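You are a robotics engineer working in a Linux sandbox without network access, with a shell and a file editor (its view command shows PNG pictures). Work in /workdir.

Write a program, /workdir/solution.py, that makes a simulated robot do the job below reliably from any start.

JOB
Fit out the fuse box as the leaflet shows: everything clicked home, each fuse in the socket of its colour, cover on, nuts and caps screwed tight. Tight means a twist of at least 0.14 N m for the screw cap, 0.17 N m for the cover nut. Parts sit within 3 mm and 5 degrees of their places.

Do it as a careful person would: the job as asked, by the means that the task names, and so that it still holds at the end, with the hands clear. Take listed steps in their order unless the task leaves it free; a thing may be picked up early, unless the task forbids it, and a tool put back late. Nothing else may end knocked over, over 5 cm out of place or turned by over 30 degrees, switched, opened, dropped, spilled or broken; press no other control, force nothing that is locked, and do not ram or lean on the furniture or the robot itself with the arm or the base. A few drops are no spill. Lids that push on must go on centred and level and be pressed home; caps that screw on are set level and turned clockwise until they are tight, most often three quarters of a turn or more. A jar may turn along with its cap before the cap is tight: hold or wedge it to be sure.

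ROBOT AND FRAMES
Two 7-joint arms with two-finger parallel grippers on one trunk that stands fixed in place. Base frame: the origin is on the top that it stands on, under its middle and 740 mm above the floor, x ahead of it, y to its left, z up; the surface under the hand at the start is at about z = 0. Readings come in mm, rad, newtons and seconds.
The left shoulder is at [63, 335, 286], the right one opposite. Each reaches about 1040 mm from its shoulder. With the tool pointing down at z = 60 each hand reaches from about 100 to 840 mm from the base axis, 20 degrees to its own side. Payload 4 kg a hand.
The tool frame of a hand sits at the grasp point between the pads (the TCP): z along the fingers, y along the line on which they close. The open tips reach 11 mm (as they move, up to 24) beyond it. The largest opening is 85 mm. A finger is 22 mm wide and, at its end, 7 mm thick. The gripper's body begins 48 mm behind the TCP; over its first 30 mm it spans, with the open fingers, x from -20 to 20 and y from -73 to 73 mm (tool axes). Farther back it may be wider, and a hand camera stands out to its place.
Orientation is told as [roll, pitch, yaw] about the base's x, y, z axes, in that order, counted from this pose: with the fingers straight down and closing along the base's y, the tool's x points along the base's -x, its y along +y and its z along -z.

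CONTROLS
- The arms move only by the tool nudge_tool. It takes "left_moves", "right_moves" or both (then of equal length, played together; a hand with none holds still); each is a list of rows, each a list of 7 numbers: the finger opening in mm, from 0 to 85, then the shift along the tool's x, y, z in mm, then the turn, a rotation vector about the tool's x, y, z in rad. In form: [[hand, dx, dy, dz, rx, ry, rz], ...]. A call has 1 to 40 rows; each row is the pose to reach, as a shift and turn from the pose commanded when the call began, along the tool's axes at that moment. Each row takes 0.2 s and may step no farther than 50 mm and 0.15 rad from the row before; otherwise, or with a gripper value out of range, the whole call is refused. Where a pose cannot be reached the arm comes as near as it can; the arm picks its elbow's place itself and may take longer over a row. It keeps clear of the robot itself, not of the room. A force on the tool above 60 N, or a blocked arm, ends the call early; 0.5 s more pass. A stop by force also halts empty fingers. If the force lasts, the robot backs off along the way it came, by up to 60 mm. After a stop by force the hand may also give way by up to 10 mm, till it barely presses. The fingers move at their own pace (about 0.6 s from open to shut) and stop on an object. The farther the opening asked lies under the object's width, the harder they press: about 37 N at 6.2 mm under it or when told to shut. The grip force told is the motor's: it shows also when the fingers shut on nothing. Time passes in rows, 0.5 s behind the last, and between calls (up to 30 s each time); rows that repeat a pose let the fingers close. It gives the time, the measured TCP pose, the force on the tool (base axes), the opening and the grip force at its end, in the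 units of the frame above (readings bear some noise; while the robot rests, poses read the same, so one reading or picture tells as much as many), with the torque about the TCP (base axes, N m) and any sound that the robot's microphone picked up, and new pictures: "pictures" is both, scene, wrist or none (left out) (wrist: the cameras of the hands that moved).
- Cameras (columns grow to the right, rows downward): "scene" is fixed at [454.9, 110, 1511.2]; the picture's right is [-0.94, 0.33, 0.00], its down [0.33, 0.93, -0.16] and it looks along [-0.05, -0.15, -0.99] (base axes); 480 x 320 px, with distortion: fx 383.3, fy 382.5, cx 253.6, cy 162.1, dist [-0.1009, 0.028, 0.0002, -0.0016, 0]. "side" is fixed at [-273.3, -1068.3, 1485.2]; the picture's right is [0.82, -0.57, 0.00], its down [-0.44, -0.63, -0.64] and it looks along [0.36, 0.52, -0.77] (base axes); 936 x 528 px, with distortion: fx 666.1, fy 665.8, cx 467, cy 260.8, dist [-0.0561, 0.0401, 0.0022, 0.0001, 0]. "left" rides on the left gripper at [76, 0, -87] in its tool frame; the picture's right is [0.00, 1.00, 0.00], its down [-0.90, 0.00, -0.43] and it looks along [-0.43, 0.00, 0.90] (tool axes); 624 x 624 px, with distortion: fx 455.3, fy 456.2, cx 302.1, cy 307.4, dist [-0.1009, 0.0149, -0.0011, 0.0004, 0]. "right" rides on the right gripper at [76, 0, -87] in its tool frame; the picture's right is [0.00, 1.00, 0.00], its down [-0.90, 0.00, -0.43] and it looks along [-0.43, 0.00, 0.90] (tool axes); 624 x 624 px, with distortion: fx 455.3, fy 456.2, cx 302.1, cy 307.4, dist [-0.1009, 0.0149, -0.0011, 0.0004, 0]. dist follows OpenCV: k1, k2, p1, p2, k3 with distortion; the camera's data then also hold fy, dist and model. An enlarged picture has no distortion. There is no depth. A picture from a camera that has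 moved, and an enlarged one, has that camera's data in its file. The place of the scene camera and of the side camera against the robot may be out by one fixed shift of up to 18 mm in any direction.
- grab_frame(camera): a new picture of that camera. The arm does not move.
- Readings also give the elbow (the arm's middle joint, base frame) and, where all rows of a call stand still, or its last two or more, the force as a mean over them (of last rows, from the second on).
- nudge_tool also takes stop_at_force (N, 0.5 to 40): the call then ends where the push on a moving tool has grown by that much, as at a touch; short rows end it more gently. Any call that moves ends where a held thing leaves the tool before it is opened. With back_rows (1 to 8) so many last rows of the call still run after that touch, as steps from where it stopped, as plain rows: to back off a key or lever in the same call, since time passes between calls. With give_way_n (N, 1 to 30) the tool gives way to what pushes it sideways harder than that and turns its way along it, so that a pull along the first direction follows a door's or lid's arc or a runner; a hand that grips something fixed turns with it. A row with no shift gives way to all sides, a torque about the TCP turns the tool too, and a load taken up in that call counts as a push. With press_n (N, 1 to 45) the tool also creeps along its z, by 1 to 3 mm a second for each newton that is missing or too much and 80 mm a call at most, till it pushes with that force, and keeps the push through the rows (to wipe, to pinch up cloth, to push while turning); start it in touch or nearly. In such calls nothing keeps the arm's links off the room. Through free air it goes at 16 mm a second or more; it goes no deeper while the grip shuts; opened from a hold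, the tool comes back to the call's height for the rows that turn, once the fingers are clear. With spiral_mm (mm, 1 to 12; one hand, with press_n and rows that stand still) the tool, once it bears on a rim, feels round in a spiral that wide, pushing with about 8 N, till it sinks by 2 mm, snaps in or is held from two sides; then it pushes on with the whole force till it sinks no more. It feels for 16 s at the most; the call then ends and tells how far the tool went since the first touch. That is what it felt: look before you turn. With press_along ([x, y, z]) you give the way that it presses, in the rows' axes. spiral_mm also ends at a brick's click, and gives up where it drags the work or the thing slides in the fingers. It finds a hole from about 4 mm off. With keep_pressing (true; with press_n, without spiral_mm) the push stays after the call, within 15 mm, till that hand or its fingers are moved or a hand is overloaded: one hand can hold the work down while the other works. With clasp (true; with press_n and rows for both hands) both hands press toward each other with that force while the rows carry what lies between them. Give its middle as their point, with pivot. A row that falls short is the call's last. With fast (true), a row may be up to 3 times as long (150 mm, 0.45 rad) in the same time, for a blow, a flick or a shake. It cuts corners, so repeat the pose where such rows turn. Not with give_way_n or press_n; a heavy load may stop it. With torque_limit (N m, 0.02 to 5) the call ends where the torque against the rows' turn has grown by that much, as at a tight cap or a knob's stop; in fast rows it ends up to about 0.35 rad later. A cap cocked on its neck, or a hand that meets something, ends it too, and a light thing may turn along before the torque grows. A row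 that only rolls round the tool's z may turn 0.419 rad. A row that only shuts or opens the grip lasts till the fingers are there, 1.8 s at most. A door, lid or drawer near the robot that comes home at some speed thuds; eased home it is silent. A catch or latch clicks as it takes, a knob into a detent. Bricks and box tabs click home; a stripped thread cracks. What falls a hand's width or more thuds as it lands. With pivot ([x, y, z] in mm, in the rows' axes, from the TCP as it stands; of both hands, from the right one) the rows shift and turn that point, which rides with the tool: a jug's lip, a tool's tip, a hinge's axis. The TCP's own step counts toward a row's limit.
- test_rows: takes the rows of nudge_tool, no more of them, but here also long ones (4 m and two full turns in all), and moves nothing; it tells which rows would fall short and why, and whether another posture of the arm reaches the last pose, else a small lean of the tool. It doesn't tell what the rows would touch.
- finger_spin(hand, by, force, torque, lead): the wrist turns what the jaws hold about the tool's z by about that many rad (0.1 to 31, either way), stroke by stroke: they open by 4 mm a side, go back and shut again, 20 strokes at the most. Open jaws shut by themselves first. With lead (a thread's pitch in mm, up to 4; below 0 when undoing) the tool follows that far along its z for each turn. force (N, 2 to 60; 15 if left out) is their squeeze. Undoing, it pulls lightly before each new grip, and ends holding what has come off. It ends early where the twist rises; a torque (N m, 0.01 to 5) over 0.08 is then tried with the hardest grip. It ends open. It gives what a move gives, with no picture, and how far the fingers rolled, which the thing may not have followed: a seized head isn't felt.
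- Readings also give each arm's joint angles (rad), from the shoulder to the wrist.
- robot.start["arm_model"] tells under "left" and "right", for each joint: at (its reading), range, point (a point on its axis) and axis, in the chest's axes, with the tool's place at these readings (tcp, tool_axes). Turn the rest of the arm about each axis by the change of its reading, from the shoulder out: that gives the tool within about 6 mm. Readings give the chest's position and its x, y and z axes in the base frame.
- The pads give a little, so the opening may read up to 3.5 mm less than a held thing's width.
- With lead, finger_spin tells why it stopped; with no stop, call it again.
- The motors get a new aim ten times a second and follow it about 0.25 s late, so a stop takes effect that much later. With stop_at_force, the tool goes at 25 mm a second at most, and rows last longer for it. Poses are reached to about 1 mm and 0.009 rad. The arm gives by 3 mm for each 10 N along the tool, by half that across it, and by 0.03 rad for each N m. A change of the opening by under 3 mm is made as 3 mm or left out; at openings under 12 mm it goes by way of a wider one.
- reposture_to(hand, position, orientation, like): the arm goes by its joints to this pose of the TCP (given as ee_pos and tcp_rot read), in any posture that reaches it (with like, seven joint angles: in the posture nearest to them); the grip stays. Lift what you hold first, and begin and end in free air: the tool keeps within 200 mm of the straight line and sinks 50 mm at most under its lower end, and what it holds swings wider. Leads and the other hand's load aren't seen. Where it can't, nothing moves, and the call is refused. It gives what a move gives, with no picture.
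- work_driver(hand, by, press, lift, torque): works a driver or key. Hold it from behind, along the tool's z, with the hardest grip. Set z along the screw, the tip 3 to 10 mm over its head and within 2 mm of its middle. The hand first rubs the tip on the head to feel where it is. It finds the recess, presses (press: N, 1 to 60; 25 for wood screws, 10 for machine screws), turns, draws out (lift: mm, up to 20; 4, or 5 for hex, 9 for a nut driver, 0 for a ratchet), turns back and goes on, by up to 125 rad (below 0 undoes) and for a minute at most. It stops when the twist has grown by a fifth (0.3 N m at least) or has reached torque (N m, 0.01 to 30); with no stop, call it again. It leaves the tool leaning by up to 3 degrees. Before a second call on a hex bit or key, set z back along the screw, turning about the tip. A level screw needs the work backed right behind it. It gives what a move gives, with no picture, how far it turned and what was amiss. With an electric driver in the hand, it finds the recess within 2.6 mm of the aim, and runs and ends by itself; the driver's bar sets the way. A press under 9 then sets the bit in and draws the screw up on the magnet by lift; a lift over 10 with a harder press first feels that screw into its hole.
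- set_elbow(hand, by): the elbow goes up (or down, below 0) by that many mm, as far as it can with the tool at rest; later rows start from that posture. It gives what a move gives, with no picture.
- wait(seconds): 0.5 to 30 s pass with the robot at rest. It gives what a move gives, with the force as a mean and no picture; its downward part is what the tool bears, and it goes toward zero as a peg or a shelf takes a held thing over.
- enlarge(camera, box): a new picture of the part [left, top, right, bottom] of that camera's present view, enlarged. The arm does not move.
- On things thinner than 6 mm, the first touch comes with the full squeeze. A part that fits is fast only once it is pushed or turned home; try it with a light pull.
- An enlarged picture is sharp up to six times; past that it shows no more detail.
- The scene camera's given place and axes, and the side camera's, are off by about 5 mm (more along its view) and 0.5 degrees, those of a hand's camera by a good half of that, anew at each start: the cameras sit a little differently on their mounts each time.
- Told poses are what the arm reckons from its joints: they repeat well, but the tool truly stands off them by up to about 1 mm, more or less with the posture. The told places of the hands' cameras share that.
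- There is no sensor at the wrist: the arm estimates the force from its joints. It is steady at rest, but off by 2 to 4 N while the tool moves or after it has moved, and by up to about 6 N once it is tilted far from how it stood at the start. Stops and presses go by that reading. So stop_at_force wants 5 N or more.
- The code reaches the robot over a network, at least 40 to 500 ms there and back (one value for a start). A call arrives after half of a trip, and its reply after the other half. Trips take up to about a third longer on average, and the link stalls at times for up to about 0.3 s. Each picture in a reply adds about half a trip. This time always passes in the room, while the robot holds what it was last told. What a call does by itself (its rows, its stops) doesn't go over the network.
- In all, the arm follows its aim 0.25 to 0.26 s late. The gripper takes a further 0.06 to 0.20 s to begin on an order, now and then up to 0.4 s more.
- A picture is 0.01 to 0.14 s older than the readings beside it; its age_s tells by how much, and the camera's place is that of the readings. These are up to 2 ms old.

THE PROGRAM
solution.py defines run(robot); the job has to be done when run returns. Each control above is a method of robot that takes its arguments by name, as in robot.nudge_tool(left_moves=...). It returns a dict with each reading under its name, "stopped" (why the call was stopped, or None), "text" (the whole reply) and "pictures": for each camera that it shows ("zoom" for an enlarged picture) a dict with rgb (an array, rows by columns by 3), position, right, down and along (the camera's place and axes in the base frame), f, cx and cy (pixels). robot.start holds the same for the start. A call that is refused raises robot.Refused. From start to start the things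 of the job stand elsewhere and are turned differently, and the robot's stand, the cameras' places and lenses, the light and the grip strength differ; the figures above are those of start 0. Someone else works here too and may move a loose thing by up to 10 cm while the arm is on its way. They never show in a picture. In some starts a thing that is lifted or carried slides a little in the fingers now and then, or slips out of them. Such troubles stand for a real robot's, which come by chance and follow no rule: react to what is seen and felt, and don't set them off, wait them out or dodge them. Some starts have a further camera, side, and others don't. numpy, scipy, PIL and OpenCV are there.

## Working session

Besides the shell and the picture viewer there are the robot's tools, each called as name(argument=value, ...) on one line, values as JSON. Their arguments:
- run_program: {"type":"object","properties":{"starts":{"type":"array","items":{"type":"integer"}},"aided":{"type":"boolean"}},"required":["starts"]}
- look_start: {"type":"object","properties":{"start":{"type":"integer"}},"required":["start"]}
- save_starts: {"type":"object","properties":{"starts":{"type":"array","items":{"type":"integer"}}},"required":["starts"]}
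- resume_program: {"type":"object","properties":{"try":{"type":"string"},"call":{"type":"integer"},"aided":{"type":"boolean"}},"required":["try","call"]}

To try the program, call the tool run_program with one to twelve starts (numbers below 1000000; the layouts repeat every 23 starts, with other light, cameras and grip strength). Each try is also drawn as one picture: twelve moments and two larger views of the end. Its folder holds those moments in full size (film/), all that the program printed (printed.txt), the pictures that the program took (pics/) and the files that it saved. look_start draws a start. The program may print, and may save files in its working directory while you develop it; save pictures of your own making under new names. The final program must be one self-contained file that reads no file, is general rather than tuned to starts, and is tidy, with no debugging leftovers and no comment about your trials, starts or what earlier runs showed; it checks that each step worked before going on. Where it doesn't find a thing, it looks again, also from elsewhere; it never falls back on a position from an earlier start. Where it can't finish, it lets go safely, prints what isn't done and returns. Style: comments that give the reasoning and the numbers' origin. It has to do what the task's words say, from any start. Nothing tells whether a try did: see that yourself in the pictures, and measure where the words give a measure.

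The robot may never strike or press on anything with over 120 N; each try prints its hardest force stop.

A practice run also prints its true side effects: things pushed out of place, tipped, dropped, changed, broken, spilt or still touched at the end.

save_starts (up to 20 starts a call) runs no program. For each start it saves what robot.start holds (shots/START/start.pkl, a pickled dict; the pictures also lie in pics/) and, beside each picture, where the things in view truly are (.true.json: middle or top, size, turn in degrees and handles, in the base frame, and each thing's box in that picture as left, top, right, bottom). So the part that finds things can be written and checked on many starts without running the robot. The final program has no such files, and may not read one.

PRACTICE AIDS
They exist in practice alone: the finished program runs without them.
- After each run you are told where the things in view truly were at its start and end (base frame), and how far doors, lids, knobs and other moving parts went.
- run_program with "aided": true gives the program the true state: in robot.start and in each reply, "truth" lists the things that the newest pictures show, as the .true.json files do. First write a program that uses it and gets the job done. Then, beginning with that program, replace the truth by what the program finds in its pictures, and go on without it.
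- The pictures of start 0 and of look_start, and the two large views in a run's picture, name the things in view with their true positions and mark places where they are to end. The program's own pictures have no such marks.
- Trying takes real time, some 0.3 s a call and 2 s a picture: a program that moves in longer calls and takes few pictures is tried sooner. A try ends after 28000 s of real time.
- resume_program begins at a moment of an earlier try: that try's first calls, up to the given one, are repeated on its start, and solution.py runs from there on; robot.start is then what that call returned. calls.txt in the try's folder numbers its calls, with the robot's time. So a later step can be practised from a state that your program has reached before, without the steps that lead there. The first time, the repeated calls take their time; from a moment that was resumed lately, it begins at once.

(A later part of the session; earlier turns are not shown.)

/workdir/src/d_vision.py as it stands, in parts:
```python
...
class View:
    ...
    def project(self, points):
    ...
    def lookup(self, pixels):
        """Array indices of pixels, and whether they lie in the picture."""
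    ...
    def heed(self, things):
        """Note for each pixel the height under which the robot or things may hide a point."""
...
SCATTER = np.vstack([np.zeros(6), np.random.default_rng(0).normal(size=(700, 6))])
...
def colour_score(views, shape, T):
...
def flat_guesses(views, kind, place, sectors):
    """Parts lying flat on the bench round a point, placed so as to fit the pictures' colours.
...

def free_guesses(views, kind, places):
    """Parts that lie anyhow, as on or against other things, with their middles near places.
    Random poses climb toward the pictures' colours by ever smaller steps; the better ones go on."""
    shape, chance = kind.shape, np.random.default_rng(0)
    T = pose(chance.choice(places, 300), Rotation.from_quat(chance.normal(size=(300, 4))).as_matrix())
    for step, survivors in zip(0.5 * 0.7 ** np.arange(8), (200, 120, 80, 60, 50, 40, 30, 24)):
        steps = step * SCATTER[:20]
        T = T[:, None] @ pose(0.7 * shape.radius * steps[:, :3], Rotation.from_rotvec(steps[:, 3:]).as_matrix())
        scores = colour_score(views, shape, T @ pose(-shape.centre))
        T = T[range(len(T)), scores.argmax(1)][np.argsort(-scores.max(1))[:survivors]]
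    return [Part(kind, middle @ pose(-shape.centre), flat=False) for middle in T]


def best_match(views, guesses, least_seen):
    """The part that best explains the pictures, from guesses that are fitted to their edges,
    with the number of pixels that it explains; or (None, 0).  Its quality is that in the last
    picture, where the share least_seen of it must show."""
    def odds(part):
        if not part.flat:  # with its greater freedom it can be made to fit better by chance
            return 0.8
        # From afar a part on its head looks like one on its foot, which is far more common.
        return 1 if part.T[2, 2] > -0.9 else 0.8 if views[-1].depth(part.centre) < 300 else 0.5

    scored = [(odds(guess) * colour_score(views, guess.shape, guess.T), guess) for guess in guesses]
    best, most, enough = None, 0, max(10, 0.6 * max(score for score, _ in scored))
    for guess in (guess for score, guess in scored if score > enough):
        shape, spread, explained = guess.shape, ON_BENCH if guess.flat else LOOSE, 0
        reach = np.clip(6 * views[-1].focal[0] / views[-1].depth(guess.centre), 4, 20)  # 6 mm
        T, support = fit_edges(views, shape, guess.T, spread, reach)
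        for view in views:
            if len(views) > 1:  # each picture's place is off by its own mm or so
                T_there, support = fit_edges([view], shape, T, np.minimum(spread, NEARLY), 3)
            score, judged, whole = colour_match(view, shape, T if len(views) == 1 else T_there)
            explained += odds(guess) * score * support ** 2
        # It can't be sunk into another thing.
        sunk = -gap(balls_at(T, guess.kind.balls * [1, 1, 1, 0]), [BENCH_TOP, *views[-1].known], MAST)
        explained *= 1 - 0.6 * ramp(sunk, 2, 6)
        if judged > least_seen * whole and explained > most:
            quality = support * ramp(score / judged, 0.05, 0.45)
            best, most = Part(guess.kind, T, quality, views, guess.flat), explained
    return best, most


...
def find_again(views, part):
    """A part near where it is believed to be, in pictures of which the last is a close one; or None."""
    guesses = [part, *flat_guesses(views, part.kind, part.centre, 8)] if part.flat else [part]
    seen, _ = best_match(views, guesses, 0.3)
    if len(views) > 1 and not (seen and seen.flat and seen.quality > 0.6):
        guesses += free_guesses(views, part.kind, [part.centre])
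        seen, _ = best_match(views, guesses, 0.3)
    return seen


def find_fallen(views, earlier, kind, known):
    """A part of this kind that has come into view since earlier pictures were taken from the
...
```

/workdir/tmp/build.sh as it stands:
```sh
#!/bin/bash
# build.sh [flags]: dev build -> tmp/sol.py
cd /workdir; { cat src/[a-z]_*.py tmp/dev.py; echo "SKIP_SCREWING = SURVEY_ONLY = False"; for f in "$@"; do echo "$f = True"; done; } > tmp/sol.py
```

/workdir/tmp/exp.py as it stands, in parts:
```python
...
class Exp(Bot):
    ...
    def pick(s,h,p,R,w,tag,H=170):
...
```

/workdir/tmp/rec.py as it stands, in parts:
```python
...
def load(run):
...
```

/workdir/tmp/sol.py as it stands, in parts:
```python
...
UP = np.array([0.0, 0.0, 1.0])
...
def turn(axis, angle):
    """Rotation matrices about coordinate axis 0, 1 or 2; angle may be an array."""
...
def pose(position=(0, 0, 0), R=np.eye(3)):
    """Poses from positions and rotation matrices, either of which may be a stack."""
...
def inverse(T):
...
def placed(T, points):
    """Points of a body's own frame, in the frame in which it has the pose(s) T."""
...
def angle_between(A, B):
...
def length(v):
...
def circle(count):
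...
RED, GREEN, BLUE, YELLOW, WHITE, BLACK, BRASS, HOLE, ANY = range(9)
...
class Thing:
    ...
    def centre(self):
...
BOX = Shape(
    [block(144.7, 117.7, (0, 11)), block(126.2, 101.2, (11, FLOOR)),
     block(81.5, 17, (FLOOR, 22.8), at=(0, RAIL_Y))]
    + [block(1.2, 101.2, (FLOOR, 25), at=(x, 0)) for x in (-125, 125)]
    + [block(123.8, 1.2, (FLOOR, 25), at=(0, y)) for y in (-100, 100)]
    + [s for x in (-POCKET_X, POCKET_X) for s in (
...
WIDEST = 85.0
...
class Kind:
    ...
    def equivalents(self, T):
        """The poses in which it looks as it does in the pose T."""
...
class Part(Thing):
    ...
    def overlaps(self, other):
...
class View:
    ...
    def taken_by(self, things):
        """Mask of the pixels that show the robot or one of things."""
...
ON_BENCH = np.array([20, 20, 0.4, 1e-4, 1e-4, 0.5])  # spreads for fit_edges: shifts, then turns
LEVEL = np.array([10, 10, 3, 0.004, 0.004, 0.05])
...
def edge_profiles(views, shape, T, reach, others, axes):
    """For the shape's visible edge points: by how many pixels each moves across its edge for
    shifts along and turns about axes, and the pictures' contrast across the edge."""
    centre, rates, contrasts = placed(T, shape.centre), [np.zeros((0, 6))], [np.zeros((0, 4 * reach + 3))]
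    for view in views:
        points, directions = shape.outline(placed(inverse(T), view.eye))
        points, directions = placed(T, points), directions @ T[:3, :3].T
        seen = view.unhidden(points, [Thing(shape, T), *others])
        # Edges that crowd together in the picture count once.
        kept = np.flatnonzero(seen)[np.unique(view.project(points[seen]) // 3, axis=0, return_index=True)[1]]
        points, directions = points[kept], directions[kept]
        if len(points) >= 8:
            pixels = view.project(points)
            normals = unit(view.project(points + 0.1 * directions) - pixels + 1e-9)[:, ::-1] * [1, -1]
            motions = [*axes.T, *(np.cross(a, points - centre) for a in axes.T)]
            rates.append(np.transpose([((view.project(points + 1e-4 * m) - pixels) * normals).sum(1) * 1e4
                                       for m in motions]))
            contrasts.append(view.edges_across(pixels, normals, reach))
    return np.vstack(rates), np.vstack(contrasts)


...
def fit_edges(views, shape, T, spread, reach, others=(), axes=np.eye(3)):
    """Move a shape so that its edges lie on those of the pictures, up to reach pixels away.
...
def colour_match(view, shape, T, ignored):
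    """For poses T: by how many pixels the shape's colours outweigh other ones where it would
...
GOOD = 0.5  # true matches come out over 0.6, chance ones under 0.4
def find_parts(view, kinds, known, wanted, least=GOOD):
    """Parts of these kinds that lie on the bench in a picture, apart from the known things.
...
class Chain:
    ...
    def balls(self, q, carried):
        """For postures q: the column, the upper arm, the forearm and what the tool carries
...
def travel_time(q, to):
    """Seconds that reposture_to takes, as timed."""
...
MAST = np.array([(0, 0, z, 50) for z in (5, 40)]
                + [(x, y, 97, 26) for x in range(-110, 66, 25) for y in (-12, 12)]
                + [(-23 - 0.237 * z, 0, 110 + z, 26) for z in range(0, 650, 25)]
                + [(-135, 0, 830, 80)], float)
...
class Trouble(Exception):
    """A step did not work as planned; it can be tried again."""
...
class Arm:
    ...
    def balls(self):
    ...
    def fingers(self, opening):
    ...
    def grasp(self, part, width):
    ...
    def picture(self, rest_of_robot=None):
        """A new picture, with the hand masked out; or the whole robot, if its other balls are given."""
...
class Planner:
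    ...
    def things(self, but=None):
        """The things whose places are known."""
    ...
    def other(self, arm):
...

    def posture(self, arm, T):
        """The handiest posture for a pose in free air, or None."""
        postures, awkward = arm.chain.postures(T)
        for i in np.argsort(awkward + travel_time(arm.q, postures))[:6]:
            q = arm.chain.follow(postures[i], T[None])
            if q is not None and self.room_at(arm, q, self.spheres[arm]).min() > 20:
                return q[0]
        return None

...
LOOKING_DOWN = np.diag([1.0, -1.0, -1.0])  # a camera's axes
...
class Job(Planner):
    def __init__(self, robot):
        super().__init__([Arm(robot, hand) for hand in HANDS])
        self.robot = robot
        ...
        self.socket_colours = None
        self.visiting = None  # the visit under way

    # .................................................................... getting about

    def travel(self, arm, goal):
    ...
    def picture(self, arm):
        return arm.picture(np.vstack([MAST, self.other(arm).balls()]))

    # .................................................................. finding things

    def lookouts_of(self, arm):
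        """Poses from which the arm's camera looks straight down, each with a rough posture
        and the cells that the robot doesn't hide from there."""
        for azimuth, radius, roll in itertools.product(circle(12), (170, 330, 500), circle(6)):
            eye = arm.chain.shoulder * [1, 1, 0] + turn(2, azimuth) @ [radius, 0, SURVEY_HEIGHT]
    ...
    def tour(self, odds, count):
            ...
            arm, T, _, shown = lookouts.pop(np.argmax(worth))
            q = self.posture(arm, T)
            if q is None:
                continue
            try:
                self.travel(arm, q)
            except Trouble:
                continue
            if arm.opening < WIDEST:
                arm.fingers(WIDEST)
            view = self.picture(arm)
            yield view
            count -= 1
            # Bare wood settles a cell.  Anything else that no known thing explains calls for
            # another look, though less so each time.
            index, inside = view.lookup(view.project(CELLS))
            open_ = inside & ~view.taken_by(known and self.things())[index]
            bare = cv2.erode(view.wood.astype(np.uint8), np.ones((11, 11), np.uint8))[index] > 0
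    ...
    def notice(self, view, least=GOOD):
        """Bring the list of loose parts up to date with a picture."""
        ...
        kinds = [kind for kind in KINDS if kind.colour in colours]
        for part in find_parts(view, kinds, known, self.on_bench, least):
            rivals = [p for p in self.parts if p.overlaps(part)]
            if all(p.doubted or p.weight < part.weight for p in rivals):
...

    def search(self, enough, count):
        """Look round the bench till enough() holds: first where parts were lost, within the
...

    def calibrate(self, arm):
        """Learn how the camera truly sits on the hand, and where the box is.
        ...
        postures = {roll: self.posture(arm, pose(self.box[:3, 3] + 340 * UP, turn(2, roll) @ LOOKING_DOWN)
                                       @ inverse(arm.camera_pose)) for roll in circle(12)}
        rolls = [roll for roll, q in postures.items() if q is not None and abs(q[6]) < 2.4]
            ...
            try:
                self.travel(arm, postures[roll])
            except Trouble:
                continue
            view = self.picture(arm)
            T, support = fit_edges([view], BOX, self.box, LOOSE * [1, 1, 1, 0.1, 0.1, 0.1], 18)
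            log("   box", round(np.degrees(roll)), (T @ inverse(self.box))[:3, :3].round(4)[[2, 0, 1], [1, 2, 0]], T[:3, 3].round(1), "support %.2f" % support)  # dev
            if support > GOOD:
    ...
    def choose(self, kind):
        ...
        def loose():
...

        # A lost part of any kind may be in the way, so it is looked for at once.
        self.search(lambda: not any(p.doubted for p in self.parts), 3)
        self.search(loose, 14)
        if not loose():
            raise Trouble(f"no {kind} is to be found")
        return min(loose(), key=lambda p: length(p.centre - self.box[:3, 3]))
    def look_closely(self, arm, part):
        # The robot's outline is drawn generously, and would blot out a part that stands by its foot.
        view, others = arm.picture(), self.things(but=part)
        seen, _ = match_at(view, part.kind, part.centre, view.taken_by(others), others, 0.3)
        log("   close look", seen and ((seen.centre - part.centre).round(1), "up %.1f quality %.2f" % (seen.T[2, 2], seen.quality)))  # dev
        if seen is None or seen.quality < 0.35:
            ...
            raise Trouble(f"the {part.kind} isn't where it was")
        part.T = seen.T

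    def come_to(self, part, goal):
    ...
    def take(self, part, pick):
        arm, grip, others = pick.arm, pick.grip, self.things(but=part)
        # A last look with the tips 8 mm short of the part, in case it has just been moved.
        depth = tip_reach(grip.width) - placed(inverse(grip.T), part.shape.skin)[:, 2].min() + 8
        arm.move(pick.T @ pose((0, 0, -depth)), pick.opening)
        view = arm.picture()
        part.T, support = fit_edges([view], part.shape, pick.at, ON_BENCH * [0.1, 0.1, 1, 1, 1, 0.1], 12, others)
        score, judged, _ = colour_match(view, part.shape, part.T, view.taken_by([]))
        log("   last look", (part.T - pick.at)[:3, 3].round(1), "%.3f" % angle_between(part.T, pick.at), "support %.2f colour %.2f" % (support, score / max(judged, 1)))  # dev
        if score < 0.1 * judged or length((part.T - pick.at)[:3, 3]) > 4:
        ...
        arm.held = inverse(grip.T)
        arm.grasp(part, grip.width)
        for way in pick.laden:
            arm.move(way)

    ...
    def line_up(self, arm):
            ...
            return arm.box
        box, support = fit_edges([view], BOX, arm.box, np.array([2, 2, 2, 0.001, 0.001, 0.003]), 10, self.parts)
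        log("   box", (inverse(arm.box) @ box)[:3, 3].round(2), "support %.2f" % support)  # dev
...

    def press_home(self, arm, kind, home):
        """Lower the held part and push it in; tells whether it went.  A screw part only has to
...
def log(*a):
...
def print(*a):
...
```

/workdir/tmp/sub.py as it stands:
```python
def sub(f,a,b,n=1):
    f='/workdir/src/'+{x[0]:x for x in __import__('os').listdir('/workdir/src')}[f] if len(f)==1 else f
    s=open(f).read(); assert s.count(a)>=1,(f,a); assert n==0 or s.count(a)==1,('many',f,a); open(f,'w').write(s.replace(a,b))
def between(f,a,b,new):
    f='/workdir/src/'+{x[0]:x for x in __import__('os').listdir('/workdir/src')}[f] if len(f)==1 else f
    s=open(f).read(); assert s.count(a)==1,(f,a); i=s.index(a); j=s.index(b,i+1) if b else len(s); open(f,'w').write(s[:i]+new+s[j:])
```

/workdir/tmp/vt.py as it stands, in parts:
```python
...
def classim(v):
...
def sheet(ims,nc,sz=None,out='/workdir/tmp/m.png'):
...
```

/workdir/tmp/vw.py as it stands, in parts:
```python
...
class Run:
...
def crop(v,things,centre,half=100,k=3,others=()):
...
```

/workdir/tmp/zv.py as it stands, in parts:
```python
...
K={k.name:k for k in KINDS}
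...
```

```bash
cd /workdir/tmp; cat > p2.py <<'E'
from sub import *
sub('i','''        self.visiting = None  # the visit under way
''','''        self.visiting = None  # the visit under way
        self.last_overview = None  # an arm, its postures, and pictures of the box as last known
''')
sub('i','''        return arm.picture(np.vstack([MAST, self.other(arm).balls()]))
''','''        return arm.picture(np.vstack([MAST, self.other(arm).balls()]))

    def look_from(self, arm, q):
        self.travel(arm, q)
        if arm.opening < WIDEST:
            arm.fingers(WIDEST)
        return self.picture(arm)
''')
sub('i','''            try:
                self.travel(arm, q)
            except Trouble:
                continue
            if arm.opening < WIDEST:
                arm.fingers(WIDEST)
            view = self.picture(arm)
            yield view
''','''            try:
                view = self.look_from(arm, q)
            except Trouble:
                continue
            yield view
''')
sub('i','open_ = inside & ~view.taken_by(known and self.things())[index]','open_ = inside & (view.heed(known and self.things()).hidden_under[index] == 0)')
sub('i','find_parts(view, kinds, known, self.on_bench, least)','find_parts(view.heed(known), kinds, self.on_bench, least)')
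between('i','            rivals = [p for p in self.parts if p.overlaps(part)]','    def search(','''            self.admit(part)

    def admit(self, part):
        """Add a match to the list of parts, unless a weightier one stands at its place."""
        rivals = [p for p in self.parts if p.overlaps(part)]
        if all(p.doubted or p.weight < part.weight for p in rivals):
            self.parts = [p for p in self.parts if p not in rivals] + [part]
            if not any(p.kind is part.kind and not p.doubted for p in rivals): log("   found", part.kind, part.centre.round(), "up %.1f quality %.2f" % (part.T[2, 2], part.quality), [p.kind.name for p in rivals])  # dev
        missing = self.missing()
        self.parts = [p for p in self.parts if not p.doubted or p.kind in missing]

''')
sub('i','''            try:
                self.travel(arm, postures[roll])
            except Trouble:
                continue
            view = self.picture(arm)
''','''            try:
                view = self.look_from(arm, postures[roll])
            except Trouble:
                continue
''')
sub('i','''    def calibrate(self, arm):''','''    def overview(self, arm):
        """Two pictures of the whole box: the arm, its postures and the pictures."""
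        # The camera leans to either side along the rows of parts, so that it sees between them,
        # and has the box 45 mm off its axis, away from the fingers.
        pairs = [[self.box @ pose(40 * UP, turn(1, lean) @ turn(2, roll) @ LOOKING_DOWN) @ pose((0, 45, -400))
                  @ inverse(arm.camera_pose) for lean in (-side, side)] for roll in circle(12) for side in (-0.25, 0.25)]
        for pair in sorted(pairs, key=lambda pair: angle_between(pair[0], arm.T)):
            first = self.posture(arm, pair[0])
            second = first if first is None else self.posture(arm, pair[1], first)
            if second is not None and travel_time(first, second) < 5:
                with contextlib.suppress(Trouble):
                    return arm, (first, second), [self.look_from(arm, q) for q in (first, second)]
        raise Trouble(f"the {arm.hand} hand gets no view of the box")

    def look_in_box(self, least):
        """Look for lost parts in and round the box, by what has changed since it was last seen."""
        arm, postures, earlier = self.last_overview
        views = [self.look_from(arm, q) for q in postures]
        for view in views:
            self.notice(view)
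        for kind in {part.kind for part in self.parts if part.doubted}:
            part = find_fallen(views, earlier, kind, self.things())
            log("   fallen", kind, part and (placed(inverse(self.box), part.centre).round(1), part.T[:3, 2], "quality %.2f" % part.quality))  # dev
            if part and part.quality > least:
                self.admit(part)

    def calibrate(self, arm):''')
sub('i','''        for view in views:
            self.notice(view)
        self.search(lambda: not self.missing(), 16)''','''        self.last_overview = self.overview(self.in_use)
        for view in views + self.last_overview[2]:
            self.notice(view)
        self.search(lambda: not self.missing(), 16)''')
between('i','        # A lost part of any kind may be in the way','        if not loose():\n            raise','''        def none_lost():
            return not any(p.doubted for p in self.parts)

        # A lost part of any kind may be in the way, so it is looked for at once.
        if not none_lost():
            self.look_in_box(GOOD)
        self.search(none_lost, 3)
        if not loose():
            self.look_in_box(0.2)
        self.search(loose, 14)
''')
between('i','        view, others = arm.picture(), self.things(but=part)\n        seen, _','        log("   close look"','''        views = [view.heed(self.things(but=part)) for view in (*part.views[-3:], arm.picture())]
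        seen = find_again(views, part)
''')
sub('i','"up %.1f quality %.2f" % (seen.T[2, 2], seen.quality)))  # dev','"up %.1f quality %.2f" % (seen.T[2, 2], seen.quality), len(views), "" if seen.flat else "FREE"))  # dev')
sub('i','        part.T = seen.T\n','        part.T, part.views, part.flat = seen.T, views, seen.flat\n')
sub('i','''        arm, grip, others = pick.arm, pick.grip, self.things(but=part)
''','''        arm, grip = pick.arm, pick.grip
''')
sub('i','''        view = arm.picture()
        part.T, support = fit_edges([view], part.shape, pick.at, ON_BENCH * [0.1, 0.1, 1, 1, 1, 0.1], 12, others)
        score, judged, _ = colour_match(view, part.shape, part.T, view.taken_by([]))
''','''        view = arm.picture().heed(self.things(but=part))
        part.T, support = fit_edges([view], part.shape, pick.at, ON_BENCH * [0.1, 0.1, 1, 1, 1, 0.1], 12)
        score, judged, _ = colour_match(view.heed([]), part.shape, part.T)
''')
sub('i','''        arm.grasp(part, grip.width)
''','''        arm.grasp(part, grip.width)
        part.views, part.flat = [], True
''')
sub('i','fit_edges([view], BOX, arm.box, np.array([2, 2, 2, 0.001, 0.001, 0.003]), 10, self.parts)','fit_edges([view.heed(self.parts)], BOX, arm.box, np.array([2, 2, 2, 0.001, 0.001, 0.003]), 10)')
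between('i','        view = self.picture(arm)\n        T, support = fit_edges([view], part.shape, part.T, LEVEL','    def press_home','''        overview = self.overview(arm)
        views = [view.heed(self.things(but=part)) for view in overview[2]]
        T, support = fit_edges(views, part.shape, part.T, LEVEL * [0.3, 0.3, 1, 1, 1, 1], 6)
        log("   check", (inverse(part.T) @ T)[:3, 3].round(1), "%.3f support %.2f" % (angle_between(T, part.T), support), ["%.2f" % (lambda s, j, w: s / max(j, 1))(*colour_match(v, part.shape, T)) for v in views])  # dev
        self.last_overview = overview

''')
sub('h','''    def posture(self, arm, T):
        """The handiest posture for a pose in free air, or None."""
        postures, awkward = arm.chain.postures(T)
        for i in np.argsort(awkward + travel_time(arm.q, postures))[:6]:''','''    def posture(self, arm, T, coming_from):
        """The handiest posture for a pose in free air, or None."""
        postures, awkward = arm.chain.postures(T)
        for i in np.argsort(awkward + travel_time(coming_from, postures))[:6]:''')
sub('i','q = self.posture(arm, T)\n','q = self.posture(arm, T, arm.q)\n')
sub('i','first = self.posture(arm, pair[0])','first = self.posture(arm, pair[0], arm.q)')
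sub('i','@ inverse(arm.camera_pose)) for roll in circle(12)}','@ inverse(arm.camera_pose), arm.q) for roll in circle(12)}')
E
python p2.py; bash build.sh; cat > t30.py <<'E'
from zv import *
import sol
runs={}; bad=0; n=0; multi=len(sys.argv)>1
for tag,_,calls,name,T in pickle.load(open('bench1.pkl','rb')):
    k=K[name]; out=[]; t0=time.time(); prev=[]
    for run,i in calls:
        R=runs.setdefault(run,None) or Run(run); runs[run]=R; v=R.view(i); c=placed(T,k.shape.centre)
        p=find_again(prev+[v],Part(k,pose(c*[1,1,0]+[2,-2,0])@k.rests[0])); prev=[v] if multi else []
        ang=p and min(angle_between(E,p.T) for E in k.equivalents(T))
        if p and k.is_round: ang=np.arccos(np.clip(T[:3,2]@p.T[:3,2],-1,1))
        ok=p and ang<0.2 and length(p.centre-c)<3; bad+=not ok; n+=1
        out.append('%d:%s'%(i,'None' if not p else '%.2f%s%s'%(p.quality,'' if p.flat else 'F','' if ok else '!(%.0f°,%.0f)'%(np.degrees(ang),length(p.centre-c)))))
    print(tag,name,' '.join(out),'%.1fs'%((time.time()-t0)/len(calls)))
print(bad,'of',n)
E
python t30.py; python t30.py m
```

```text
cap/0 cap 40:0.99 45:0.74 49:0.74 53:0.86 0.3s
cap/1 cap 72:0.84 77:0.85 81:0.71 85:0.84 0.1s
cap/2 cap 113:0.98 119:0.27 123:0.29 127:0.34 0.1s
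red fuse/1 red fuse 149:0.83 154:0.80 158:0.80 163:0.79 0.1s
grommet/0 grommet 37:0.75 42:0.80 46:0.76 50:0.76 0.4s
grommet/1 grommet 69:0.77 74:0.78 80:0.85 86:0.81 0.2s
grommet/2 grommet 114:1.00 118:0.80 123:0.83 128:0.84 0.2s
nut/0 nut 132:0.44 136:0.65 140:0.60 144:0.62 0.2s
nut/1 nut 164:0.75 168:0.76 172:0.77 176:0.76 0.2s
020_start8 grommet 87:0.85 95:0.88 104:0.84 106:0.84 109:0.85 118:0.92 127:0.85 135:0.84 147:0.85 0.2s
020_start8 grommet 161:0.87 165:0.86 168:0.90 172:0.84 177:0.86 181:0.85 0.2s
020_start12 grommet 102:0.46!(45°,1) 106:0.54!(74°,2) 122:0.45!(74°,4) 137:0.71 139:0.76 0.3s
020_start10 neutral bar 181:0.78 188:0.80 195:0.82 212:0.69 217:0.74 219:0.68 226:0.81 228:0.78 240:0.82 0.3s
3 of 65
cap/0 cap 40:0.99 45:0.74 49:0.74 53:0.85 0.3s
cap/1 cap 72:0.84 77:0.85 81:0.73 85:0.84 0.2s
cap/2 cap 113:0.98 119:0.27 123:0.28 127:0.34 0.9s
red fuse/1 red fuse 149:0.83 154:0.80 158:0.79 163:0.78 0.2s
grommet/0 grommet 37:0.75 42:0.79 46:0.77 50:0.75 0.5s
grommet/1 grommet 69:0.77 74:0.77 80:0.86 86:0.80 0.4s
grommet/2 grommet 114:1.00 118:0.80 123:0.84 128:0.84 0.4s
nut/0 nut 132:0.44 136:0.68 140:0.62 144:0.66 0.3s
nut/1 nut 164:0.75 168:0.80 172:0.66 176:0.75 0.3s
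020_start8 grommet 87:0.85 95:0.87 104:0.83 106:0.84 109:0.85 118:0.91 127:0.85 135:0.84 147:0.82 0.5s
020_start8 grommet 161:0.87 165:0.85 168:0.90 172:0.85 177:0.86 181:0.86 0.4s
020_start12 grommet 102:0.46!(45°,1) 106:0.56!(75°,2) 122:0.45!(111°,2) 137:0.50F!(109°,6) 139:0.75 1.9s
020_start10 neutral bar 181:0.78 188:0.80 195:0.82 212:0.69 217:0.75 219:0.72 226:0.79 228:0.79 240:0.82 0.5s
4 of 65
```

```bash
cd /workdir/tmp; cat > t33.py <<'E'
from zv import *
for tag,_,calls,name,T in pickle.load(open('bench1.pkl','rb')):
    if tag!='020_start12': continue
    R=Run(tag); k=K[name]; c=placed(T,k.shape.centre); ims=[]
    for run,i in calls:
        v=R.view(i); p,e=best_match([v],[Part(k,T)],.3)
        G=list(flat_guesses([v],k,c,8)); q,f=best_match([v],G,.3)
        print(i,'true q %.2f e %.0f col %.0f'%(p.quality,e,colour_score([v],k.shape,p.T)),'found q %.2f e %.0f col %.0f'%(q.quality,f,colour_score([v],k.shape,q.T)),[(int(np.degrees(np.arccos(g.T[:3,2]@T[:3,2]))),int(length(g.centre-c))) for g in G])
        v.smooth=np.clip(v.smooth*2.5,0,255)
        ims+=[crop(v,[p],c,50,3),crop(v,[q],c,50,3)]
    sheet(ims[:8],4)
E
python t33.py
```

```text
102 true q 0.68 e 867 col 1862 found q 0.69 e 874 col 1863 [(90, 1), (79, 1), (36, 0), (6, 0), (44, 0), (92, 1), (130, 2), (145, 2), (120, 0), (89, 1)]
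106 true q 0.72 e 900 col 1717 found q 0.60 e 614 col 1727 [(90, 2), (83, 2), (62, 0), (22, 0), (68, 0), (113, 1), (130, 1), (143, 0), (124, 2), (89, 2)]
122 true q 0.74 e 983 col 1816 found q 0.44 e 364 col 1849 [(90, 2), (91, 2), (59, 0), (23, 1), (65, 1), (111, 4), (136, 2), (153, 3), (120, 2), (89, 1)]
137 true q 0.67 e 693 col 1522 found q 0.71 e 776 col 1527 [(90, 2), (115, 3), (41, 2), (27, 2), (52, 1), (115, 2), (126, 4), (170, 2), (126, 3), (89, 2)]
139 true q 0.75 e 996 col 1760 found q 0.75 e 983 col 1748 [(90, 1), (90, 1), (46, 1), (6, 0), (58, 1), (89, 0), (109, 0), (173, 1), (118, 0), (89, 2)]
```

View /workdir/tmp/m.png

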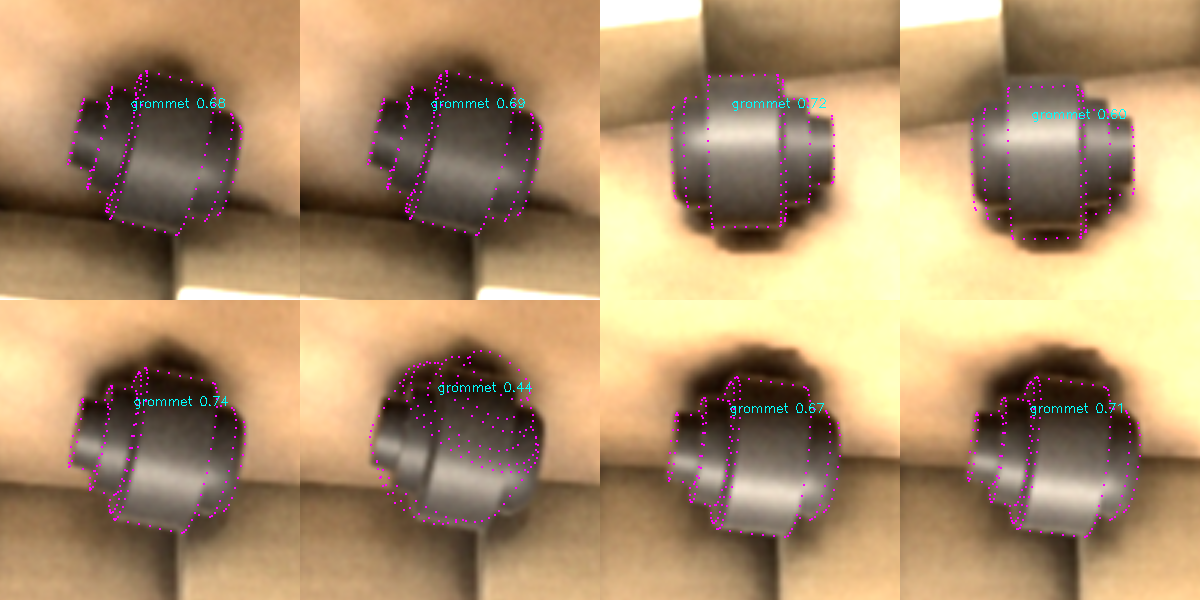

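```bash
cd /workdir/tmp; cat > p3.py <<'E'
from sub import *
between('d','def free_guesses(','def best_match','''def free_guesses(views, kind, places):
    """Parts that lie anyhow, as on or against other things, with their middles near places.

    Random poses climb toward the pictures' colours by ever smaller steps.  They turn only as
    far as the gaps between them call for, since shade misleads about the way a part faces."""
    shape, chance = kind.shape, np.random.default_rng(0)
    count, finalists, turning = (120, 120, 0.1) if kind.is_round else (600, 60, 0.6)
    T = pose(chance.choice(places, count), Rotation.from_quat(chance.normal(size=(count, 4))).as_matrix())
    for step, survivors in zip(0.4 * 0.7 ** np.arange(7), np.geomspace(count, finalists, 7).astype(int)):
        steps = step * SCATTER[:20]
        T = T[:, None] @ pose(shape.radius * steps[:, :3], Rotation.from_rotvec(turning * steps[:, 3:]).as_matrix())
        scores = np.array([colour_score(views, shape, tries @ pose(-shape.centre)) for tries in T])
        T = T[range(len(T)), scores.argmax(1)][np.argsort(-scores.max(1))[:survivors]]
    return [Part(kind, middle @ pose(-shape.centre), flat=False) for middle in T]


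''')
sub('d','flat_guesses(views, part.kind, part.centre, 8)','flat_guesses(views, part.kind, part.centre, 24)')
E
python p3.py; bash build.sh; python t30.py & python t30.py m > b.txt; wait; cat b.txt
```

```text
cap/0 cap 40:0.99 45:0.74 49:0.74 53:0.86 0.6s
cap/1 cap 72:0.85 77:0.85 81:0.71 85:0.85 0.3s
cap/2 cap 113:0.98 119:0.27 123:0.29 127:0.34 0.2s
red fuse/1 red fuse 149:0.84 154:0.80 158:0.80 163:0.79 0.2s
grommet/0 grommet 37:0.75 42:0.80 46:0.76 50:0.76 0.8s
grommet/1 grommet 69:0.77 74:0.78 80:0.85 86:0.81 0.8s
grommet/2 grommet 114:1.00 118:0.80 123:0.83 128:0.84 0.7s
nut/0 nut 132:0.44 136:0.65 140:0.60 144:0.62 0.4s
nut/1 nut 164:0.75 168:0.77 172:0.77 176:0.76 0.3s
020_start8 grommet 87:0.85 95:0.88 104:0.84 106:0.84 109:0.85 118:0.92 127:0.85 135:0.84 147:0.85 1.1s
020_start8 grommet 161:0.87 165:0.86 168:0.90 172:0.84 177:0.86 181:0.85 1.1s
020_start12 grommet 102:0.70 106:0.72 122:0.74 137:0.71 139:0.76 1.2s
020_start10 neutral bar 181:0.78 188:0.80 195:0.82 212:0.69 217:0.74 219:0.68 226:0.82 228:0.78 240:0.82 0.8s
0 of 65
cap/0 cap 40:0.99 45:0.74 49:0.74 53:0.85 0.5s
cap/1 cap 72:0.85 77:0.85 81:0.73 85:0.86 0.5s
cap/2 cap 113:0.98 119:0.27 123:0.28 127:0.34 1.1s
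red fuse/1 red fuse 149:0.84 154:0.80 158:0.81 163:0.77 0.9s
grommet/0 grommet 37:0.75 42:0.79 46:0.77 50:0.75 1.6s
grommet/1 grommet 69:0.77 74:0.79 80:0.85 86:0.80 2.2s
grommet/2 grommet 114:1.00 118:0.80 123:0.84 128:0.84 1.4s
nut/0 nut 132:0.44 136:0.68 140:0.62 144:0.66 1.2s
nut/1 nut 164:0.75 168:0.80 172:0.66 176:0.76 1.3s
020_start8 grommet 87:0.85 95:0.88 104:0.83 106:0.84 109:0.85 118:0.91 127:0.85 135:0.84 147:0.83 1.3s
020_start8 grommet 161:0.87 165:0.85 168:0.90 172:0.85 177:0.86 181:0.86 1.0s
020_start12 grommet 102:0.70 106:0.72 122:0.76 137:0.69 139:0.75 1.0s
020_start10 neutral bar 181:0.78 188:0.80 195:0.82 212:0.69 217:0.75 219:0.72 226:0.79 228:0.79 240:0.83 0.9s
0 of 65
```

```bash
cd /workdir/tmp; cat > t33.py <<'E'
from zv import *
ims=[]
for tag,_,calls,name,T in pickle.load(open('bench1.pkl','rb')):
    if tag not in('cap/2','nut/0'): continue
    k=K[name]; c=placed(T,k.shape.centre); R=Run(calls[0][0])
    for run,i in calls[:3]:
        v=R.view(i); p,e=best_match([v],[Part(k,T)],.3)
        s,j,w=colour_match(v,k.shape,p.T)
        print(tag,i,'q %.2f support %.2f colour %.2f'%(p.quality,fit_edges([v],k.shape,p.T,ON_BENCH,3)[1],s/j))
        u=v.project(c).astype(int); h=55
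        ims+=[crop(v,[p],c,h,3)[:330,:330],cv2.resize(classim(v)[u[1]-h:u[1]+h,u[0]-h:u[0]+h],(330,330))]
sheet(ims,6,240)
E
python t33.py
```

```text
cap/2 113 q 0.90 support 0.96 colour 0.53
cap/2 119 q 0.21 support 0.84 colour 0.15
cap/2 123 q 0.22 support 0.88 colour 0.15
nut/0 132 q 0.44 support 0.47 colour 1.00
nut/0 136 q 0.64 support 0.65 colour 1.00
nut/0 140 q 0.67 support 0.60 colour 0.99
```

View /workdir/tmp/m.png

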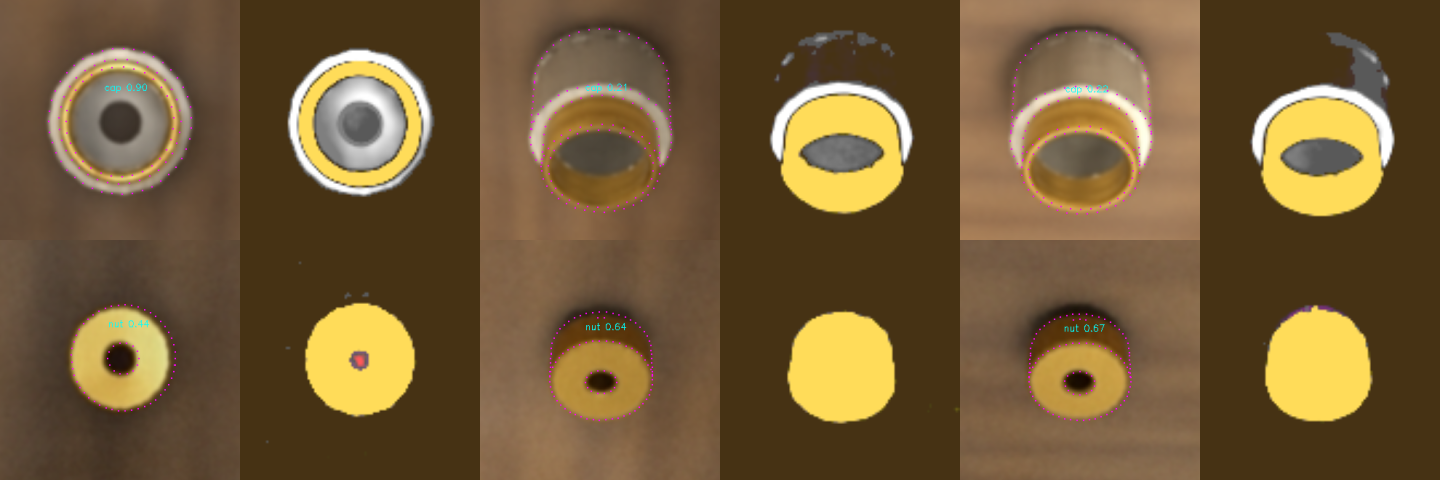

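```bash
cd /workdir/tmp; python - <<'E'
from sub import *
between('d','    # The light comes from above: the colours of upright faces are less sure.','    index, inside = view.lookup(view.project(points))\n    judged','''    # The light comes from above: the colours of upright faces are less sure, and white ones
    # take on that of the wood.
    sure = np.where(shape.skin_colour == WHITE, 0.15, 0.5)
    area = area * (sure + (1 - sure) * np.maximum(normals[..., 2], 0)) * (shape.skin_colour != ANY)
''')
E
bash build.sh; sed -n 115,236p ../runs/020_start13/log.txt | cut -c1-210; cat t11.py
```

```text
 248  612.5 STEP earth-leakage breaker real 971
 248  612.5   plan right [100. 120.   0.] lean 30 60 opening 61.0 cost 11.3 23.9
 251  619.4    close look (array([-1.7,  1.1, -0.1]), 'up 0.0 quality 0.66')
 253  621.5    last look [ 2.1  0.3 -0.2] 0.018 support 0.64 colour 0.32
 263  647.3   plan right final lean 0 0 opening 61.0 cost 3.7 3.7
 266  652.8    close look (array([-0.3, -0. , -0.1]), 'up 1.0 quality 0.76')
 268  655.0    last look [ 0.2  0.2 -0.2] 0.001 support 0.59 colour 0.43
 274  666.8    held loose [-0.07 -0.39  1.18] [-0.4 -0.3  0. ] support 0.72
 274  666.8    held tight [-0.06 -0.42 -0.  ] [-0.  0. -0.] support 0.51
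 274  666.8    box [0.06 0.47 0.1 ] support 0.66
 278  675.0    touch 25.1 [0.7 0.1] grip 44.8
 279  693.0    spiral 19.4 [-1.7 -1.4] 
 280  694.8    pressed 19.0 [-1.7 -1.1] [-4.6 -4.4 24.9] {'None'}
 281  696.7    pressed 17.8 [-0.7 -0.7] [-3.6 -7.5 36. ] {'None', 'snap'}
 284  700.6    check [ 0.8 -0.2 -2.7] 0.009 support 0.95
 284  700.6 STEP timer real 1114
 284  700.6   plan right [ 400. -620.    0.] lean 60 30 opening 61.0 cost 21.8 14.6
 289  715.5    close look (array([ 0.2, -1.1, -0.3]), 'up 0.0 quality 0.88')
 291  717.7    last look [ 0.8 -0.3 -0.5] 0.001 support 0.78 colour 0.97
 300  742.8   plan right final lean 0 0 opening 61.0 cost 8.1 6.7
 304  754.0    close look (array([ 0.4, -0.4, -0.1]), 'up 1.0 quality 0.76')
 306  756.2    last look [ 0.7 -0.1 -0.3] 0.000 support 0.77 colour 1.00
 312  770.8    held loose [ 1.41 -1.37  7.64] [-0.2 -0.6  0.2] support 0.44
 312  770.8    held tight [-0.14 -0.27  0.  ] [ 0. -0. -0.] support 0.18
 312  770.8    box [-0.02  0.18 -0.12] support 0.69
 316  778.9    touch 23.1 [-0.6 -0.2] grip 45.1
 317  796.3    spiral 22.8 [-1.3 -0.8] 
 319  799.2 PRINT timer: the right hand fell short of its aim (None)
 325  809.7   plan right final lean 0 0 opening 61.0 cost 4.9 5.2
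 328  814.1    close look (array([ 2.3,  0.6, -0.1]), 'up 1.0 quality 0.68')
 330  816.4    last look [-0.2  0.1 -0.1] 0.003 support 0.56 colour 0.97
 336  826.8    held loose [ 0.23 -0.41  5.07] [-0.1 -0.8 -0. ] support 0.75
 336  826.8    held tight [1.57 0.8  0.  ] [-0.  0.  0.] support 0.39
 336  826.8    box [ 0.06  0.25 -0.23] support 0.66
 340  835.2    touch 18.8 [ 0.2 -0.5] grip 44.8
 341  837.0    pressed 17.2 [-0.3 -0.9] [-4.5 -7.7 26.3] {'None', 'snap'}
 344  840.7    check [ 1.9  0.3 -3.6] 0.001 support 0.85
 344  840.7 STEP bell transformer real 1321
 344  840.7   plan right [ 669. -357.   18.] lean 0 0 opening 61.0 cost 4.0 25.5
 347  875.4    close look (array([-0.3, -0.2, -0. ]), 'up -0.0 quality 0.52')
 349  877.6    last look [ 0.2 -0.1 -0.2] 0.002 support 0.49 colour 1.00
 357  892.4   plan right [ 640. -340.    0.] lean 45 45 opening 61.0 cost 10.8 20.2
 361  904.2    close look (array([-9.4,  5.9, -0. ]), 'up 0.0 quality 0.15')
 362  904.2 PRINT bell transformer: the bell transformer isn't where it was
 366  915.7    found bell transformer [ 640. -340.   18.] up 0.0 quality 0.78 ['bell transformer']
 366  915.7   plan right [ 640. -340.    0.] lean 30 60 opening 61.0 cost 10.4 21.9
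 369  926.0    close look (array([-0. , -0.6, -0.3]), 'up 0.0 quality 0.79')
 369  926.0   plan right [ 640. -340.    0.] lean 30 60 opening 61.0 cost 6.2 23.3
 372  930.7    close look (array([-0.6,  0.8,  0.1]), 'up 0.0 quality 0.63')
 372  930.7   plan right [ 640. -340.    0.] lean 30 60 opening 61.0 cost 6.2 21.9
 375  934.8    close look (array([-0.1, -0.3, -0. ]), 'up -0.0 quality 0.59')
 375  934.8   plan right [ 640. -340.    0.] lean 30 60 opening 61.0 cost 6.1 23.3
 378  939.4    close look (array([ 0.7, -0.7, -0. ]), 'up -0.0 quality 0.76')
 380  941.8    last look [ 0.4  0.3 -0.6] 0.004 support 0.65 colour 1.00
 390  964.5   plan right final lean 0 0 opening 61.0 cost 4.6 3.5
 393  969.2    close look (array([ 0. , -0.5, -0.1]), 'up 1.0 quality 0.58')
 395  971.5    last look [ 1.4 -0.1 -0. ] 0.003 support 0.52 colour 0.98
 402  984.3    held loose [ 0.47 -0.39  5.76] [-0.1  1.6  0.1] support 0.63
 402  984.3    held tight [2.96 1.5  0.  ] [0. 0. 0.] support 0.46
 402  984.3    box [ 0.11  0.19 -0.18] support 0.77
 406  992.1    touch 24.3 [-0.6 -0.7] grip 44.8
 407  994.8    !! nudge_tool stopped in row 5 (right hand): it sank and bears again, or is held from two sides; the commanded pose is now the measured one snap
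 407  994.8    spiral 17.5 [ 0.1 -1.5]  it sank and bears again, or is held fro
 410  997.7    check [ 1.8  0.2 -3.3] 0.001 support 0.85
 410  997.7 STEP green fuse real 1569
 410  997.7   plan left final lean 0 0 opening 37.0 cost 4.3 3.9
 415 1010.5    close look (array([-0.6,  0.7, -0. ]), 'up 1.0 quality 0.80')
 417 1013.1    last look [ 0.3 -0.1  0. ] 0.000 support 0.85 colour 0.72
 423 1023.3    held loose [1.1  0.42 1.95] [-0.4  0.5  0. ] support 0.88
 423 1023.3    held tight [2.21 0.42 0.  ] [-0. -0.  0.] support 0.67
 423 1023.3    box [ 0.59  1.14 -0.04] support 0.85
 425 1027.5    touch 51.2 [-1.4 -0.2] grip 20.6
 426 1045.6    spiral 41.1 [-4.   1.6] 
 429 1049.5 PRINT green fuse: the left hand fell short of its aim (None)
 435 1061.8   plan left final lean 0 0 opening 37.0 cost 2.2 4.7
 438 1067.0    close look (array([3.7, 0.4, 0. ]), 'up 1.0 quality 0.87')
 440 1069.1    last look [-0.3 -0.2  0. ] 0.000 support 0.77 colour 0.79
 446 1080.1    held loose [ 0.84  0.34 -0.91] [ 0.1 -0.3  0. ] support 0.82
 446 1080.1    held tight [0.33 0.34 0.  ] [ 0. -0.  0.] support 0.86
 446 1080.1    box [ 0.28  1.26 -0.29] support 0.82
 450 1087.2    touch 38.3 [ 0.1 -0.1] grip 20.6
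 451 1089.1    pressed 38.3 [ 0.1 -0.2] [-1.7  0.4  8.4] {'None'}
 454 1092.4    check [ 1.  -0.6  0.8] 0.000 support 0.93
 454 1092.4 STEP red fuse real 1726
 454 1092.4   plan right final lean 0 0 opening 37.0 cost 4.0 4.7
 460 1108.4    close look (array([0.5, 0. , 0. ]), 'up 1.0 quality 0.99')
 462 1110.7    last look [ 0.6 -0.4 -0. ] 0.000 support 0.92 colour 0.75
 468 1121.5    held loose [-0.02 -0.28 -0.61] [-0.7  0.1  0. ] support 0.80
 468 1121.5    held tight [-0.45 -0.6  -0.  ] [-0. -0.  0.] support 0.60
 468 1121.5    box [-0.01  0.47 -0.21] support 0.82
 472 1128.7    touch 38.3 [0.5 0.3] grip 20.6
 473 1130.6    pressed 38.2 [0.8 0.6] [-0.1 -0.4  7.8] {'None'}
 476 1133.8    check [-1.   0.   1.5] 0.000 support 0.90
 476 1133.8 STEP blue fuse real 1786
 476 1133.8   plan left final lean 0 0 opening 37.0 cost 4.3 3.5
 482 1149.5    close look (array([0. , 0.8, 0. ]), 'up 1.0 quality 0.96')
 484 1151.6    last look [-0.3 -0.1  0. ] 0.000 support 0.94 colour 0.67
 490 1161.5    held loose [ 0.51  0.37 -0.37] [ 0.5  0.2 -0. ] support 0.92
 490 1161.5    held tight [ 0.18  0.5  -0.  ] [ 0.  0. -0.] support 0.81
 490 1161.5    box [0.28 0.82 0.13] support 0.83
 494 1168.5    touch 37.9 [-0.1  0.1] grip 20.3
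 495 1170.3    pressed 37.8 [-0. -0.] [-1.6  1.6  8.6] {'None'}
 498 1173.6    check [ 0.5 -0.4  1. ] 0.000 support 0.90
 498 1173.6 STEP yellow fuse real 1847
 498 1173.6   plan left final lean 0 0 opening 37.0 cost 2.1 2.9
 501 1179.1    close look (array([-0.5, -1.2,  0.1]), 'up 1.0 quality 0.99')
 503 1181.2    last look [-0.1 -0.2  0.1] 0.000 support 0.91 colour 0.90
 509 1190.3    held loose [ 0.56  0.4  -0.39] [-0.1  0.1  0. ] support 0.84
 509 1190.3    held tight [ 0.31  0.37 -0.  ] [-0.  0. -0.] support 0.81
 509 1190.3    box [ 0.37  0.53 -0.07] support 0.82
 513 1197.5    touch 38.5 [0.2 0.1] grip 20.6
 514 1199.3    pressed 38.4 [ 0.2 -0.1] [-0.4  0.7  8. ] {'None'}
 517 1202.8    check [ 0.7 -0.5  1.1] 0.000 support 0.97
 517 1202.8 STEP cover real 1891
 517 1202.8   plan left final lean 0 0 opening 30.0 cost 7.9 3.3
 520 1213.5    close look (array([ 0.1, -1. , -0.2]), 'up 1.0 quality 0.95')
 522 1215.5    last look [ 0.2 -0.7 -0.5] 0.000 support 0.84 colour 0.91
 529 1227.9    held loose [ 0.17 -0.05 -0.58] [ 0.  -0.  -0.2] support 0.74
 529 1227.9    held tight [ 0.06  0.11 -0.  ] [-0.  -0.  -0.2] support 0.53
 533 1236.8    touch 16.3 [0.8 0.3] grip 14.0
 534 1238.6    pressed 16.2 [0.9 0.2] [-1.5  2.9 11.7] {'None'}
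 537 1242.1    check [-0.2  1.1  0.2] 0.004 support 0.86
"""perception regression: every survey view, all kinds"""
from t10 import *
from truthall import truth
import glob,os
NAMES={'cable grommet':'grommet','screw cap':'cap','fuse box cover':'cover','staircase timer':'timer','bottle fuse':'fuse'}
def check(run,bad,stats):
    n=int(run.split('start')[1])%23; R,box,views=surveys(run); T=[(NAMES.get(t['name'],t['name']),np.array(t['centre']),t['tilt']>10) for t in truth(n)]
    fur=furniture(box)
    def wanted(P):
        x,y,_=placed(inverse(box),P).T; return (x>BENCH_X[0])&(x<BENCH_X[1])&(y>BENCH_Y[0])&(y<BENCH_Y[1])
    t=time.time(); seen={i:find_parts(v,KINDS,fur,wanted) for i,v in list(views.items())[:14]}; stats['t']+=time.time()-t; stats['views']+=len(seen)
    every=[(i,p) for i in seen for p in seen[i]]
    for i,p in every:
        name='fuse' if 'fuse' in p.kind.name else p.kind.name
        near=[(length((p.centre-c)[:2]),l) for nm,c,l in T if nm==name]
        d,l=min(near,default=(1e3,0))
        if name in('grommet','nut') and d>10:
            clash=any(length((p.centre-c)[:2])<35 for _,c,_ in T); d,l=(1e3 if clash or not any(j!=i and o.kind is p.kind and length(o.centre-p.centre)<10 for j,o in every) and p.quality<.7 else 0),False
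        ok=d<7 and (p.T[2,2]>.9 if not l else abs(p.T[2,2])<.1)
        stats['ok' if ok else 'bad']+=1
        if ok: stats['q'].setdefault(name,[]).append(p.quality)
        else: print('BAD',run,i,p.kind,p.centre.round(),'up %.0f q %.2f d %.0f'%(p.T[2,2],p.quality,d)); bad.append(crop(views[i],[p],p.centre,60,2))
    for i,v in views.items():
        if i not in seen: continue
        taken=v.taken_by(fur)
        for nm,c,l in T:
            r={'cover':170,'fuse':28,'cap':25,'grommet':20}.get(nm,55 if 'bar' not in nm else 38)
            P=c+r*np.vstack([turn(2,circle(16))[:,:,0],[0,0,0]]); idx,ins=v.lookup(v.project(P))
            if ins.all() and not taken[idx].any() and not any(length((p.centre-c)[:2])<12 for p in seen[i]):
                stats['miss']+=1; print('MISS',run,i,nm,c); bad.append(crop(v,[],c,60,2))
if __name__=='__main__':
    bad=[]; stats=dict(ok=0,bad=0,miss=0,t=0,views=0,q={})
    for pat in sys.argv[1:]:
        for f in sorted(glob.glob(f'/workdir/runs/{pat}/layout.pkl')): check(f.split('/')[-2],bad,stats)
    print({k:v for k,v in stats.items() if k!='q'}); print({k:np.percentile(v,[0,10,50]).round(2).tolist() for k,v in stats['q'].items()})
    if bad: sheet(bad[:30],6)
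```

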